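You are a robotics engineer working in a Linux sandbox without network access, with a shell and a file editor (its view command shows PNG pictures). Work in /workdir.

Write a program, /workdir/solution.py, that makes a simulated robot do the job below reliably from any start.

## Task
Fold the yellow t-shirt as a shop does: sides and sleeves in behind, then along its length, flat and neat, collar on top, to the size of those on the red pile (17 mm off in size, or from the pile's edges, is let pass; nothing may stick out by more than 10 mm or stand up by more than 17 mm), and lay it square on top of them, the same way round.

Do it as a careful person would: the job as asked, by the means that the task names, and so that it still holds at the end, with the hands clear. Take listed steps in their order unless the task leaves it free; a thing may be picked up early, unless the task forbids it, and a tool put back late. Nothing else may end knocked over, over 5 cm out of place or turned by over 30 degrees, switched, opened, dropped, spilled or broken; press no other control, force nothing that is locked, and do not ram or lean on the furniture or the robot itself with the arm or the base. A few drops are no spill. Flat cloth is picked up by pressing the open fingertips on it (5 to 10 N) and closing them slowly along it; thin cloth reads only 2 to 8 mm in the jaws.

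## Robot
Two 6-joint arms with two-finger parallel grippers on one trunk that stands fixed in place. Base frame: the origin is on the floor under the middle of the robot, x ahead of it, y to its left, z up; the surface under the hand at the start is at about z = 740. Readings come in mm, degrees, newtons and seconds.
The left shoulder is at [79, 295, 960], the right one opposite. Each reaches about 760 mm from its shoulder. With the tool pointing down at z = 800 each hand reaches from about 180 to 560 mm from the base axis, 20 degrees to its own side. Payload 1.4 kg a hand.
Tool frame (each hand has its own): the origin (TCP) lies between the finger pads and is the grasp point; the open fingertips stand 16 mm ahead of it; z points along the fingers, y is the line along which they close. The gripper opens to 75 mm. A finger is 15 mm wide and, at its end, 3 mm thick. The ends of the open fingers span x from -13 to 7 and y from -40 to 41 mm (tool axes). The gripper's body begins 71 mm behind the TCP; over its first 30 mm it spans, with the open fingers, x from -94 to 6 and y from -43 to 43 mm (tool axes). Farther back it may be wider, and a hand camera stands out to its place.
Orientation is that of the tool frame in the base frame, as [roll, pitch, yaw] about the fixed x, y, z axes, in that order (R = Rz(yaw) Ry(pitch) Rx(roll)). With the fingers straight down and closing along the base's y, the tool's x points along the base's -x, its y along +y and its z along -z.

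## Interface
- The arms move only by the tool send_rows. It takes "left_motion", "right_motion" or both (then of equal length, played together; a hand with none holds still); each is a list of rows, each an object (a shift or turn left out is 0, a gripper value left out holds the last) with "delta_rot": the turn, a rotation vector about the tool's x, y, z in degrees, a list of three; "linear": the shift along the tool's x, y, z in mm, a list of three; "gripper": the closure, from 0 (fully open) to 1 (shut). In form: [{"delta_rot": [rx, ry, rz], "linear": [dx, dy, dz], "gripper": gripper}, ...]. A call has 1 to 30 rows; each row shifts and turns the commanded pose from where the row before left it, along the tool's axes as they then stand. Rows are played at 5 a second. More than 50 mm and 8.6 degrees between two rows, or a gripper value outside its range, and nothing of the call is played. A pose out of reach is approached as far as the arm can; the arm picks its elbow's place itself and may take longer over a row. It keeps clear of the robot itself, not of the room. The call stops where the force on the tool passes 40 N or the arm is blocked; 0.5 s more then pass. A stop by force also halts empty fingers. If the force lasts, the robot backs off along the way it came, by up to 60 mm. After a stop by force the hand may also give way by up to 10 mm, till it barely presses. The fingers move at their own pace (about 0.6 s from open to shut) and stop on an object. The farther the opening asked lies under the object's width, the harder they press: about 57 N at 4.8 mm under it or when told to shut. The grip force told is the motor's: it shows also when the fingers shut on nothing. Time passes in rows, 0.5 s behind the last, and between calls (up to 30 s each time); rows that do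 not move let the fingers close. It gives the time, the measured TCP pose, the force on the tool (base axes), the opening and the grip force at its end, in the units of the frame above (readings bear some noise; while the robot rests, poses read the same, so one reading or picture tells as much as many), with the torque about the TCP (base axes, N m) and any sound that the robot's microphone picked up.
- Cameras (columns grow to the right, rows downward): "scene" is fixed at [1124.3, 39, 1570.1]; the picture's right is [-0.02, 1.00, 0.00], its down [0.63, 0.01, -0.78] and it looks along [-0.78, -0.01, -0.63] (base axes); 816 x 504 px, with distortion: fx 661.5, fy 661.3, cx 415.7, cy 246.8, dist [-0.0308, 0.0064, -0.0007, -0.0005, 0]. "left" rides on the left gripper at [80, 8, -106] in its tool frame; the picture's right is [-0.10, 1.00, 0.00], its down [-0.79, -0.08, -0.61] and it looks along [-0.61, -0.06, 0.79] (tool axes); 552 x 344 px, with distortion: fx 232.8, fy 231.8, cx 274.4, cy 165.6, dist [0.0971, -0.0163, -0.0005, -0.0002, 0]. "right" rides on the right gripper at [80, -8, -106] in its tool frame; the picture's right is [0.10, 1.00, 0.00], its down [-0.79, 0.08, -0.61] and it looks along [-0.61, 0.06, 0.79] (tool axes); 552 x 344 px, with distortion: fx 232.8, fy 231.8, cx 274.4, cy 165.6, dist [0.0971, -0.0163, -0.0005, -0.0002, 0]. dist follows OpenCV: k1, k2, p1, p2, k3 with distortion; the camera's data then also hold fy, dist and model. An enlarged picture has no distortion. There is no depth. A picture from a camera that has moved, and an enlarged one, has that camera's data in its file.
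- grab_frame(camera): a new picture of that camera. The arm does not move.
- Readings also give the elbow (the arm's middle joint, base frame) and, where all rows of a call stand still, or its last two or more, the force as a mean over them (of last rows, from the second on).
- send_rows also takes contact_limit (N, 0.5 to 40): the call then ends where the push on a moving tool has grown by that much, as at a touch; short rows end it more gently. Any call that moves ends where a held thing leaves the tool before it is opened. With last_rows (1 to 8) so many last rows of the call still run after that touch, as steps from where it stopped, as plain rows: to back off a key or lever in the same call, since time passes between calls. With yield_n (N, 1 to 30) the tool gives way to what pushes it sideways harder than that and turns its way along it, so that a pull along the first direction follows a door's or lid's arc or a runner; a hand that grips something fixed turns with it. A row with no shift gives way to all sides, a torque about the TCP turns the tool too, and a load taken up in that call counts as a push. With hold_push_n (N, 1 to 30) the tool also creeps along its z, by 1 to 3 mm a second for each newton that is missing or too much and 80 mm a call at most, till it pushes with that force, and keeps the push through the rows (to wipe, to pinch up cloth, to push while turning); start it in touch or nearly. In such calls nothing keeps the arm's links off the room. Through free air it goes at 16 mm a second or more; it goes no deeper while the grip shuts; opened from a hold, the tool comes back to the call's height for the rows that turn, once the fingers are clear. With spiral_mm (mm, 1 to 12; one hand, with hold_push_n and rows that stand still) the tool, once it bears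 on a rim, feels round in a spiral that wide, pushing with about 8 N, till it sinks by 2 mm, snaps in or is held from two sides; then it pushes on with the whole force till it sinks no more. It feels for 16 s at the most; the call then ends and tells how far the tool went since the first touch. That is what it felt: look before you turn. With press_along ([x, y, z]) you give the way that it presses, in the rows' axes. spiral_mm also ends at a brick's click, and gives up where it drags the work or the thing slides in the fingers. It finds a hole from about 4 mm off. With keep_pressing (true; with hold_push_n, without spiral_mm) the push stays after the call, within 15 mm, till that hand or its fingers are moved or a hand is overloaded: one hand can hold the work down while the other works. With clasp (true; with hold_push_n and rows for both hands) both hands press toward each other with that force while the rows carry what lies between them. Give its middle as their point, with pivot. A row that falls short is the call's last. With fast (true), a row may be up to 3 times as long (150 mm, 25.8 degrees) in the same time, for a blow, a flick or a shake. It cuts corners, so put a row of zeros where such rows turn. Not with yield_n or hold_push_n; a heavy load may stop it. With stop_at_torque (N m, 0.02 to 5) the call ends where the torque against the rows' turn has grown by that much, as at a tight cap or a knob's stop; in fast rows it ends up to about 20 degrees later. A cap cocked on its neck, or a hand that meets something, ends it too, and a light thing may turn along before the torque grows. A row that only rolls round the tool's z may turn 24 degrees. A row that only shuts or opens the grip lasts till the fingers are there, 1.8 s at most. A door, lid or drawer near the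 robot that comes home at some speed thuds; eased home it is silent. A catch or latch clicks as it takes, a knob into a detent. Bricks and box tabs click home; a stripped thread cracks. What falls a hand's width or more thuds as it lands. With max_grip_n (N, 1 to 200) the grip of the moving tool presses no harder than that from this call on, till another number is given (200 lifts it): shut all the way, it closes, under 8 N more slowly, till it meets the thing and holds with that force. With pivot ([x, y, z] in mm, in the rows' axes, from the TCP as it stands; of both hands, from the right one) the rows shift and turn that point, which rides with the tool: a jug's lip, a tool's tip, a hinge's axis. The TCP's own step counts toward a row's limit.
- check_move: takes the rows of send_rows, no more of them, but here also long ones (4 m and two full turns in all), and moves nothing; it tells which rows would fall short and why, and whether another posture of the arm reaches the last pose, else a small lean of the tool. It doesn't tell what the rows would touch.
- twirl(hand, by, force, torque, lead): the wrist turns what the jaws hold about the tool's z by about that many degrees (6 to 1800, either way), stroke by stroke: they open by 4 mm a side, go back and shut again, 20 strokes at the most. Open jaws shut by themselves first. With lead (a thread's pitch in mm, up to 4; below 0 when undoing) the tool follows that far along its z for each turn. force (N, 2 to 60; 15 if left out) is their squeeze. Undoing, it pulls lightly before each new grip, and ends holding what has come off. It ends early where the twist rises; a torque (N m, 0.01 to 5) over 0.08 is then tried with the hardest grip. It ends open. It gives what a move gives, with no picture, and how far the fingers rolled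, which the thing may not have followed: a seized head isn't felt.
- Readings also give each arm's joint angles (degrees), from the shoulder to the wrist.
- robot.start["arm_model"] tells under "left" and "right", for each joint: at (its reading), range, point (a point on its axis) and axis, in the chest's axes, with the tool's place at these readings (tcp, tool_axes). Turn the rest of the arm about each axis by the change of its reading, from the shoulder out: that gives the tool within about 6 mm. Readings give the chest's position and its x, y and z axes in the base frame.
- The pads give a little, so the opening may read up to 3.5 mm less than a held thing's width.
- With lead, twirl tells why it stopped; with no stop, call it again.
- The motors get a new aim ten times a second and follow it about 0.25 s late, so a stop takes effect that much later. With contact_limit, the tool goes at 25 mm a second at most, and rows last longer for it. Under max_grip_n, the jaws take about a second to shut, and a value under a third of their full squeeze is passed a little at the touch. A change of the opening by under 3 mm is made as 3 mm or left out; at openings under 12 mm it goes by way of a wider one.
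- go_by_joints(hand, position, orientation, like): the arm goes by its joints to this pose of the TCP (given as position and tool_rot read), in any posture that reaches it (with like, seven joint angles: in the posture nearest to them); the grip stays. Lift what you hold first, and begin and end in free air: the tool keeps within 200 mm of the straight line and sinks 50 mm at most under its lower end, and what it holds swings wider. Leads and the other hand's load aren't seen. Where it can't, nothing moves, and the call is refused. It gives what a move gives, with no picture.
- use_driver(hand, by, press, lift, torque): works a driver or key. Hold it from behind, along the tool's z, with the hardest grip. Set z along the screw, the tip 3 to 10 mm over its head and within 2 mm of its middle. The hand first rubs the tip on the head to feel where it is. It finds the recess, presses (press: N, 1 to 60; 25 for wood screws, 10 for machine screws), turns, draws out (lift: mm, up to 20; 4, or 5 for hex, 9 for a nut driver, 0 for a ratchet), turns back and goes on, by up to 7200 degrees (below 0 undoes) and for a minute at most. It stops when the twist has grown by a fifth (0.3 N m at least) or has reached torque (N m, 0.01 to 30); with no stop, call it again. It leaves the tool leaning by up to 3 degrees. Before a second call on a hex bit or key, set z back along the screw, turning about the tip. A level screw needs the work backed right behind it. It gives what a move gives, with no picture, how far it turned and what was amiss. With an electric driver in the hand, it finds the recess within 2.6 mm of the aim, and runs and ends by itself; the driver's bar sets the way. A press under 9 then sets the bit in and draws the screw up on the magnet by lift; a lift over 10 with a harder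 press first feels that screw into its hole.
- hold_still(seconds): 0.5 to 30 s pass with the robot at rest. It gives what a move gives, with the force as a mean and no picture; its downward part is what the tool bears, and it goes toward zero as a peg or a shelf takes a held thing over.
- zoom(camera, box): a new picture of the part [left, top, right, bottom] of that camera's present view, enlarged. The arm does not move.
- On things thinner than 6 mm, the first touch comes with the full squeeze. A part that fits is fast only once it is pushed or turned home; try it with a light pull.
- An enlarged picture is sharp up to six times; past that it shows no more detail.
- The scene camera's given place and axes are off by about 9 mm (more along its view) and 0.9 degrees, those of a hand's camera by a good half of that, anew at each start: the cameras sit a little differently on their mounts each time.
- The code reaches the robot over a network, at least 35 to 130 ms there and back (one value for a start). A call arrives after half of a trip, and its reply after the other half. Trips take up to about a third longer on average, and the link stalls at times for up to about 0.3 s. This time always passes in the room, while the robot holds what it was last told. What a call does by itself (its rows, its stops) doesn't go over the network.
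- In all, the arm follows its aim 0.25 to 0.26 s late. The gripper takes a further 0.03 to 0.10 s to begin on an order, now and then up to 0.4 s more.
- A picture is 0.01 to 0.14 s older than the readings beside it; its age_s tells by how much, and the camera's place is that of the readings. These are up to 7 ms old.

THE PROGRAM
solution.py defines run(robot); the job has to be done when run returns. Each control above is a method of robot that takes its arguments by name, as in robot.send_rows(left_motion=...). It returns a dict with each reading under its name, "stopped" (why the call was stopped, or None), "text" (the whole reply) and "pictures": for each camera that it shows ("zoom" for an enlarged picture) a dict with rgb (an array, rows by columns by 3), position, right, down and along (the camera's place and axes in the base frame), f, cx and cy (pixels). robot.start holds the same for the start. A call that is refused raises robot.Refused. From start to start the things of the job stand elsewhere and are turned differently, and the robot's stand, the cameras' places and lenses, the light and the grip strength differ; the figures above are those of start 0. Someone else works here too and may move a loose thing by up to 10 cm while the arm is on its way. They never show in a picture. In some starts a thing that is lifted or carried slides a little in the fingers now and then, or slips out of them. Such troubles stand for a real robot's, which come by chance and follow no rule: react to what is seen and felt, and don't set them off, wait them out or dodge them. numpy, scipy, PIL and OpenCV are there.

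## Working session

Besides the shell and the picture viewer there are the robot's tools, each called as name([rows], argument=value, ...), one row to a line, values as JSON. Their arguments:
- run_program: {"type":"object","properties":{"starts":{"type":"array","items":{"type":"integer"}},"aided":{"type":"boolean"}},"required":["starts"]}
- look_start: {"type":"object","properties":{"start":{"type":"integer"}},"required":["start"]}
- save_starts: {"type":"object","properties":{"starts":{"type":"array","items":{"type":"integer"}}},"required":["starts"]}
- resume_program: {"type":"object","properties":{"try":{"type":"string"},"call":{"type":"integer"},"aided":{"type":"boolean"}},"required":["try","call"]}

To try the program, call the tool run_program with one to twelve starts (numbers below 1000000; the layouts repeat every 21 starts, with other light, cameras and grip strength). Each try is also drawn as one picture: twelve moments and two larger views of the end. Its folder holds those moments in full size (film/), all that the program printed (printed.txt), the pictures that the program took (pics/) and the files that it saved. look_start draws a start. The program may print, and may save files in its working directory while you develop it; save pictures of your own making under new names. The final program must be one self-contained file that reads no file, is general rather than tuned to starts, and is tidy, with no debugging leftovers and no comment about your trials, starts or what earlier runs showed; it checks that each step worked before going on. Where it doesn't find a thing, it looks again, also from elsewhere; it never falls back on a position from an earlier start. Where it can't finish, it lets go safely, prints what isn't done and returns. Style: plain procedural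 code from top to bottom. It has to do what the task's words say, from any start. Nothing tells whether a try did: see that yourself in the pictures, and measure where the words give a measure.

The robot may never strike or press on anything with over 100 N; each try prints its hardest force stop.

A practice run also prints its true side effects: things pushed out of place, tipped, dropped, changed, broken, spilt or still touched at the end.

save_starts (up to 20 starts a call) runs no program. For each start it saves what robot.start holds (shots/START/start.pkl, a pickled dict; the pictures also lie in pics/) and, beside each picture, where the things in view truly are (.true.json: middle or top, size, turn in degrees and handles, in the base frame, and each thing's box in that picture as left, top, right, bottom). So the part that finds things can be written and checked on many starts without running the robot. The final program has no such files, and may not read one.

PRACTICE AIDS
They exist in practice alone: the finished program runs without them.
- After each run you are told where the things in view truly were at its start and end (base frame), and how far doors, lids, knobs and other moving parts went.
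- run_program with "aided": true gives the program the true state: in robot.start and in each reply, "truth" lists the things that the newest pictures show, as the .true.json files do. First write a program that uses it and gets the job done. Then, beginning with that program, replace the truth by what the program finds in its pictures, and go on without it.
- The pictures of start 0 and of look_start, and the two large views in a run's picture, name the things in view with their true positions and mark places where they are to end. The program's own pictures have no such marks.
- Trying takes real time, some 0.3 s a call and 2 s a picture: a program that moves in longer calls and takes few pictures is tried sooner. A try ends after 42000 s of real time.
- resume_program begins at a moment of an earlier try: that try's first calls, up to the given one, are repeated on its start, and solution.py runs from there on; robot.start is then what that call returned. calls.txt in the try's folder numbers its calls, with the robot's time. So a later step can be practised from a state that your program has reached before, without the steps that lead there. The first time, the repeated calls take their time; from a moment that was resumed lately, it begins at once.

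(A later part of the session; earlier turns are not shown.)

```bash
cd /workdir/dev; cat parts/p2z_shape.py; cat t_seq.py
```

```text
# ---------------------------------------------------------------- the shirt's shape

PILE_HEIGHT = 42.0
USUAL_PACK = np.array([225.0, 186])                      # how large such a shirt looks when folded; it steadies the measure
# One half of the flat shirt's outline in its own frame: x toward the collar, from the collar's top.
SHIRT_LENGTH, HALF_WIDTH = 430.0, 155.0
HALF_SHIRT = np.array([[-16.0, 0], [-12, 30], [0, 53], [-38, 134], [-72, 190], [-109, 243], [-189, 201], [-173, 157],
                       [-SHIRT_LENGTH, HALF_WIDTH], [-SHIRT_LENGTH, 0]])
HEM_CORNER = HALF_SHIRT[8]
SHIRT_CORNERS = np.vstack([HALF_SHIRT, HALF_SHIRT[-2::-1] * [1, -1]])
SHIRT_RIM = np.vstack([between(a, b, length(b - a) / 7) for a, b in zip(SHIRT_CORNERS, SHIRT_CORNERS[1:])])
RIM_X, RIM_Y = SHIRT_RIM.T
LYING = np.vstack([mirrored(point) for point in (*HALF_SHIRT[[2, 3, 5, 8]], (-230, 205), (-330, HALF_WIDTH), (-SHIRT_LENGTH, 50),
                                                 (-140, 70), (-290, 50))])
TOP_RIM = RIM_X > -200
HEM_RIM = RIM_X < -270
BODY_RIM = (RIM_X < -235) | (RIM_X > -22)
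CUFF_RIM = (SHIRT_RIM @ [-0.47, 0.88] > 238) & TOP_RIM


def outward(outline, reach):
    """Bearings of a counter-clockwise outline's outer side."""
    return bearing(np.roll(outline, -reach, 0) - np.roll(outline, reach, 0)) - 90


def rim_gaps(shirt, pose):
    """For each point of the flat shirt's rim: how far outside the cloth it lies, and how well on the outline (0 to 1)."""
    places = to_table(pose, SHIRT_RIM)
    nearest = cKDTree(shirt.outline).query(places)[1]
    skew = wrap(outward(shirt.outline, 3)[nearest] - outward(SHIRT_RIM, 2) - pose[2])
    gaps = map_value(shirt.distance, places)
    return gaps, np.exp(-(gaps / 9) ** 2 - (skew / 30) ** 2)


def settle_pose(shirt, pose, points):
    return least_squares(lambda p: map_value(shirt.distance, to_table(p, points)), pose, loss="cauchy", f_scale=4,
                         x_scale=[1, 1, 0.3], max_nfev=25).x


def match_rim(shirt, part, angles=np.arange(0, 360, 3.0)):
    """The pose in which a part of the flat shirt's rim lies best on the outline, and the share of it that does."""
    outline, bearings = shirt.outline[::2], outward(shirt.outline, 3)[::2]
    points, middle = SHIRT_RIM[part], SHIRT_RIM[part].mean(0)
    corner = outline.mean(0) - 600
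    peaks = []
    for angle in angles:
        seen, model = np.nonzero(np.abs(wrap(bearings[:, None] - outward(SHIRT_RIM, 2)[part] - angle)) < 20)
        middles = outline[seen] - to_table(np.array([0, 0, angle]), points[model] - middle)
        votes = np.bincount(np.clip((middles - corner) / 6, 0, 199).astype(int) @ [200, 1], minlength=40000)
        votes = cv2.GaussianBlur(votes.reshape(200, 200).astype(np.float32), (0, 0), 1.1)
        place = corner + 6 * (np.array(np.unravel_index(votes.argmax(), votes.shape)) + 0.5)
        peaks.append((votes.max(), moved(np.r_[place, angle], *-middle)))
    heights = np.array([height for height, _ in peaks])
    summits = np.flatnonzero(heights == ndimage.maximum_filter1d(heights, 7, mode="wrap"))
    poses = [settle_pose(shirt, peaks[i][1], points) for i in summits[np.argsort(-heights[summits])[:5]]]
    shares = [rim_gaps(shirt, pose)[1][part].mean() for pose in poses]
    return poses[np.argmax(shares)], max(shares)


def has_chest(shirt, pose):
    """Whether there is cloth where a shirt at this pose has its chest."""
    points = np.mgrid[-130:-45:10, -90:90:10].reshape(2, -1).T
    return (map_value(shirt.distance, to_table(pose, points)) < 0).mean() > 0.85


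def find_neck(shirt):
    """The stretch of the outline that is most like a notch between two sloping shoulders: its misfit and the shirt's pose by it."""
    steps = np.arange(-28, 29)
    stretches = shirt.outline[(np.arange(len(shirt.outline))[:, None] + steps) % len(shirt.outline)]
    found = []
    for half in range(10, 16):
        right, left = stretches[:, 28 - half], stretches[:, 28 + half]
        across, width = unit(left - right), length(left - right)[:, None] / 2
        x, y = (((stretches - (left + right)[:, None] / 2) * axis[:, None]).sum(-1) for axis in (across[:, ::-1] * [1, -1], across))
        shapes = np.stack([(np.abs(steps) < half) * (1 - (y / width) ** 2), (steps < -half) * (-y - width), (steps > half) * (y - width)], -1)
        sizes = np.clip(-(shapes * x[..., None]).sum(1) / ((shapes ** 2).sum(1) + 1e-9), [9, 0.3, 0.3], [24, 1, 1])
        misses = (x + (shapes * sizes[:, None]).sum(-1)) * np.where(np.abs(steps) <= half + 2, 1, 0.35)
        misfit = np.sqrt((misses ** 2).mean(1)) + np.abs(width[:, 0] - 50) / 25
        best = misfit.argmin()
        found.append((misfit[best], np.r_[(left[best] + right[best]) / 2, bearing(across[best]) - 90]))
    return min(found, key=lambda neck: neck[0])


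def find_yoke(shirt, expected):
    """The shirt's pose by its neck and shoulders, or None; less is asked of them near a place where they are expected."""
    misfit, pose = find_neck(shirt)
    dev_say("neck? %.2f" % misfit, pose)  #DEV
    if misfit > (2.6 if expected is not None and length(pose[:2] - expected) < 90 else 1.65):
        pose, share = max((match_rim(shirt, TOP_RIM & (side * RIM_Y > -90)) for side in (1, -1)), key=lambda match: match[1])
        dev_say("one side? %.2f" % share, pose)  #DEV
        if share < 0.66:
            return None
    return pose if has_chest(shirt, pose) else None


def find_hem(shirt):
    """The shirt's pose by its hem with both sides, or else with one; None if the outline shows neither."""
    pose, share = match_rim(shirt, HEM_RIM)
    dev_say("hem? %.2f" % share, pose)  #DEV
    if share > 0.7:
        return pose
    pose, share = max((match_rim(shirt, (RIM_X < -425) | ((RIM_X < -300) & (side * RIM_Y > 0))) for side in (1, -1)),
                      key=lambda match: match[1])
    dev_say("hem, one side? %.2f" % share, pose)  #DEV
    return pose if share > 0.83 else None


def hem_between(left, right):
    """The pose of a shirt with the corners of its hem at these places; None if they are too near or too far apart for that."""
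    if 190 < length(right - left) < 340:
        return moved(np.r_[(left + right) / 2, bearing(right - left) + 90], SHIRT_LENGTH)


def trailing_hem(shirt, lay):
    """The pose of a shirt that was laid with its collar ahead, by the two corners that trailed; None if there are no such."""
    (x, y), blunt = from_table(lay, shirt.outline).T, 100 * cloth_around(shirt, 40)
    corners = [np.argmin(x - 0.6 * side * y + blunt) for side in (1, -1)]
    return hem_between(*shirt.outline[corners]) if x[corners].max() < -200 else None


def cloth_around(shirt, radius):
    """For each point of the outline, the share of a disk round it that is cloth: a quarter at a square corner."""
    counts = cKDTree(shirt.points).query_ball_point(shirt.outline, radius, return_length=True)
    return counts * CELL ** 2 / (np.pi * radius ** 2)


def tip_near(shirt, place, reach):
    """The sharpest point of the outline near a place on it."""
    distance = length(shirt.outline - place)
    return shirt.outline[np.argmin(np.where(distance < reach, cloth_around(shirt, 40), 1) + 0.001 * distance)]


def grip_at_tip(shirt, tip):
    """Where to pinch a tip of the outline, and the bearing along which the jaws should close."""
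    inward = unit(shirt.points[length(shirt.points - tip) < 40].mean(0) - tip)
    return tip + 18 * inward, bearing(inward)


def grips_near(shirt, pose, points, inset):
    """The points nearest to the given ones that lie so far inside the cloth, all in the frame of a pose."""
    inside = from_table(pose, shirt.points[map_value(shirt.distance, shirt.points) < -inset])
    return inside[cKDTree(inside).query(points)[1]]


def measure_folded(shape, angle):
    """A folded shirt with its collar toward about this bearing: the pose of its middle, and its length and width."""
    pose, clear = np.r_[shape.points.mean(0), angle], off_platform(shape.outline) > 8
    for _ in range(4):
        x, y = from_table(pose, shape.outline).T
        facing = wrap(outward(shape.outline, 4) - pose[2])
        along = clear & (x > x.min() + 25) & (x < x.max() - 45)
        left, right = along & (np.abs(facing - 90) < 40), along & (np.abs(facing + 90) < 40)
        bottom = clear & (np.abs(facing) > 140) & (x < x.min() + 45)
        if min(left.sum(), right.sum(), bottom.sum()) < 5:
            raise Spoilt("the folded shirt has no clear edges")
        slopes = [np.polyfit(x[side], y[side], 1)[0] for side in (left, right)]
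        low, high = np.array([np.median(x[bottom]), np.median(y[right])]), np.array([x.max(), np.median(y[left])])
        pose = moved(pose, *(low + high) / 2, np.degrees(np.arctan(np.mean(slopes))))
    return pose, high - low


def whole_thickness(bot, seen, colour, level):
    """The shape of a folded shirt that lies on a level, with all that its views show at any height of it."""
    shape = shape_of(np.any([seen.patch] + [colour_map(bot, seen.views, colour, level + z) for z in (1, 23)], 0))
    shape.views = [view for view in seen.views if view.camera in HANDS]
    return shape


def seams_ahead(bot, pile, pose):
    """How much of dark seams, as at a neckline, the top of the pile shows in the front half of a pose."""
    grid = at_height(to_table(pose, np.moveaxis(np.mgrid[5:80, -65:66], 0, -1)), bot.table_z + PILE_HEIGHT).astype(np.float32)
    seams = [0.0]
    for view in pile.views:
        red = cv2.erode(seen_at(bot, view, view.masks, grid)[..., 2], disk(12)) > 127
        level = cv2.GaussianBlur(np.log(seen_at(bot, view, view.rgb, grid).sum(-1, dtype=np.float32) + 4), (0, 0), 2)
        seams += list(cv2.morphologyEx(level, cv2.MORPH_BLACKHAT, disk(10))[red])
    return np.mean(np.square(seams))


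def find_pile(bot):
    """Find the top shirt of the red pile: its pose, with x toward its collar, and its size."""
    near = bot.pile and to_table(bot.pile.pose, corners_of(bot.pile.size + 40))
    pile = whole_thickness(bot, find_patch(bot, 2, bot.table_z + 33, near, "red pile"), 2, bot.table_z + PILE_HEIGHT / 2)
    centre, size, angle = cv2.minAreaRect(pile.outline.astype(np.float32))
    angle = max(angle + 90 * (size[1] > size[0]) + np.array([0, 180]), key=lambda angle: seams_ahead(bot, pile, np.r_[centre, angle]))
    pose, size = measure_folded(pile, wrap(angle))
    sizes = (bot.pile.sizes if bot.pile else []) + [size]
    bot.pile = SimpleNamespace(pose=pose, sizes=sizes, size=(np.median(sizes, 0) + USUAL_PACK) / 2, top=bot.table_z + PILE_HEIGHT)
    dev_pile(bot)  #DEV


def find_shirt(bot, near=None, height=3):
    if time_left(bot) < 0:
        raise GiveUp("the shirt does not lie folded and tidy on the pile, and the time is up")
    shirt = find_patch(bot, 1, bot.table_z + height, near, "yellow shirt")
    dev_look(bot, shirt, height)  #DEV
    return shirt


def close_up(bot, grid):
    """The brightness of a grid of points in space, from an enlarged picture by the hand that sees them best."""
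    samples = grid[::14, ::15].reshape(-1, 3)
    postures = {hand: np.vstack([joints_now(bot, hand), bot.lookouts[hand]]) for hand in HANDS}
    quality = {hand: sight_quality(bot, hand, postures[hand], samples).min(1) + 0.15 * (np.arange(len(postures[hand])) == 0)
               for hand in HANDS}
    hand = max(HANDS, key=lambda hand: quality[hand].max())
    if quality[hand].argmax() > 0:
        travel(bot, {hand: postures[hand][quality[hand].argmax()]})
        regain_aim(bot)
    view = snap(bot, hand)
    settle_view(bot, view)
    place, axes = camera_pose(bot, view)
    pixels = pixels_of(view.lens, (samples - place) @ axes)
    box = np.clip(np.r_[pixels.min(0) - 4, pixels.max(0) + 4], [0, 0, 20, 20], [531, 323, 551, 343])
    picture = bot.robot.zoom(camera=hand, box=box.astype(int).tolist())["pictures"]["zoom"]
    pixels = pixels_of({key: picture[key] for key in ("f", "cx", "cy")}, (grid - place) @ axes @ view.told[1].T @ told_pose(picture)[1])
    light = cv2.GaussianBlur(picture["rgb"][..., :2].mean(-1, dtype=np.float32), (0, 0), 0.8)
    return cv2.remap(light, pixels.astype(np.float32), None, cv2.INTER_LINEAR, borderMode=cv2.BORDER_REPLICATE)


def shows_front(bot, shirt, pose, level, folded=False):
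    """Whether the front of the shirt is on top: its deep neckline shows as two dark arcs well inside the outline.

    On a flat shirt the arcs have to run on unbroken, which tells them from creases. On a folded one they may be bent or lie aside.
    """
    grid = to_table(pose, np.moveaxis(np.mgrid[25:-116:-1, -90:91], 0, -1))
    picture = close_up(bot, at_height(grid, level))
    blur, aside, faintest = (0.8, 45, 0.03) if folded else (1.3, 15, 0.012)
    light = np.log(cv2.GaussianBlur(picture, (0, 0), blur) + 4)
    seams = np.minimum(cv2.morphologyEx(light, cv2.MORPH_BLACKHAT, disk(4)), 0.15) * (map_value(shirt.distance, grid) < -19)
    depth, bend, middle, y = np.meshgrid(np.arange(45, 90.0), np.arange(0.008, 0.02, 0.002), np.arange(-aside, aside + 1, 3), np.arange(-30, 31, 2))
    arcs = np.array([ndimage.map_coordinates(seams, [25 + depth - inner - tighter * bend * y ** 2, 90 + middle + y], order=1)
                     for inner, tighter in ((0, 1), (13, 1.25))])
    darkness = (arcs.mean(-1) if folded else np.percentile(arcs, 35, -1)).min(0).max()
    dev_face(bot, pose, picture, darkness, faintest)  #DEV
    return darkness > faintest
"""t_seq.py run start [cols]: a rough top view at each look, from the program's own pictures and their told poses"""
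from dbg import *
import glob,json,os
run,s=sys.argv[1:3]; cols=int(sys.argv[3]) if len(sys.argv)>3 else 11
d=f'/workdir/runs/{run}_start{s}'; fs=sorted(glob.glob(d+'/pics/*.png'),key=lambda f:int(os.path.basename(f).split('_')[0]))
num=lambda f:int(os.path.basename(f).split('_')[0])
ims=[];lab=[]
def yellow(im): return (im[...,0].astype(int)-im[...,2]>50)&(im[...,1].astype(int)-im[...,2]>38)
for f in fs:
    if 'scene' not in f: continue
    G=[g for g in fs if -2<=num(g)-num(f)<=6 and 'zoom' not in g]; best=None
    P=at_height(top_grid(np.array([450.,0]),1700,8),745).astype('f4'); V=[]
    for g in G:
        J=json.load(open(g[:-3]+'json')); A=np.array([J['right'],J['down'],J['along']]).T; im=cv2.imread(g)[...,::-1]
        def warp(P):
            c=(P-J['position'])@A; px=pixels_of(J,c).astype('f4'); px[c[...,2]<=0]=-9
            return cv2.remap(im,px,None,cv2.INTER_LINEAR)
        m=cv2.morphologyEx(yellow(warp(P)).astype('u1'),cv2.MORPH_OPEN,np.ones((3,3))); n,l,st,_=cv2.connectedComponentsWithStats(m)
        if n<2: continue
        k=1+st[1:,4].argmax(); c=P[l==k][:,:2].mean(0); steep=(J['position'][2]-745)/length(np.r_[c,745]-J['position'])
        if length(c-[400,0])>620: continue
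        sc=min(st[k,4],2600)*steep**2
        if not best or sc>best[0]: best=(sc,warp(at_height(top_grid(c,720,4),745).astype('f4')))
    if best: ims.append(best[1]); lab.append(str(num(f)))
sheet(ims,f'/workdir/view/s{s}.png',cols,labels=lab)
```

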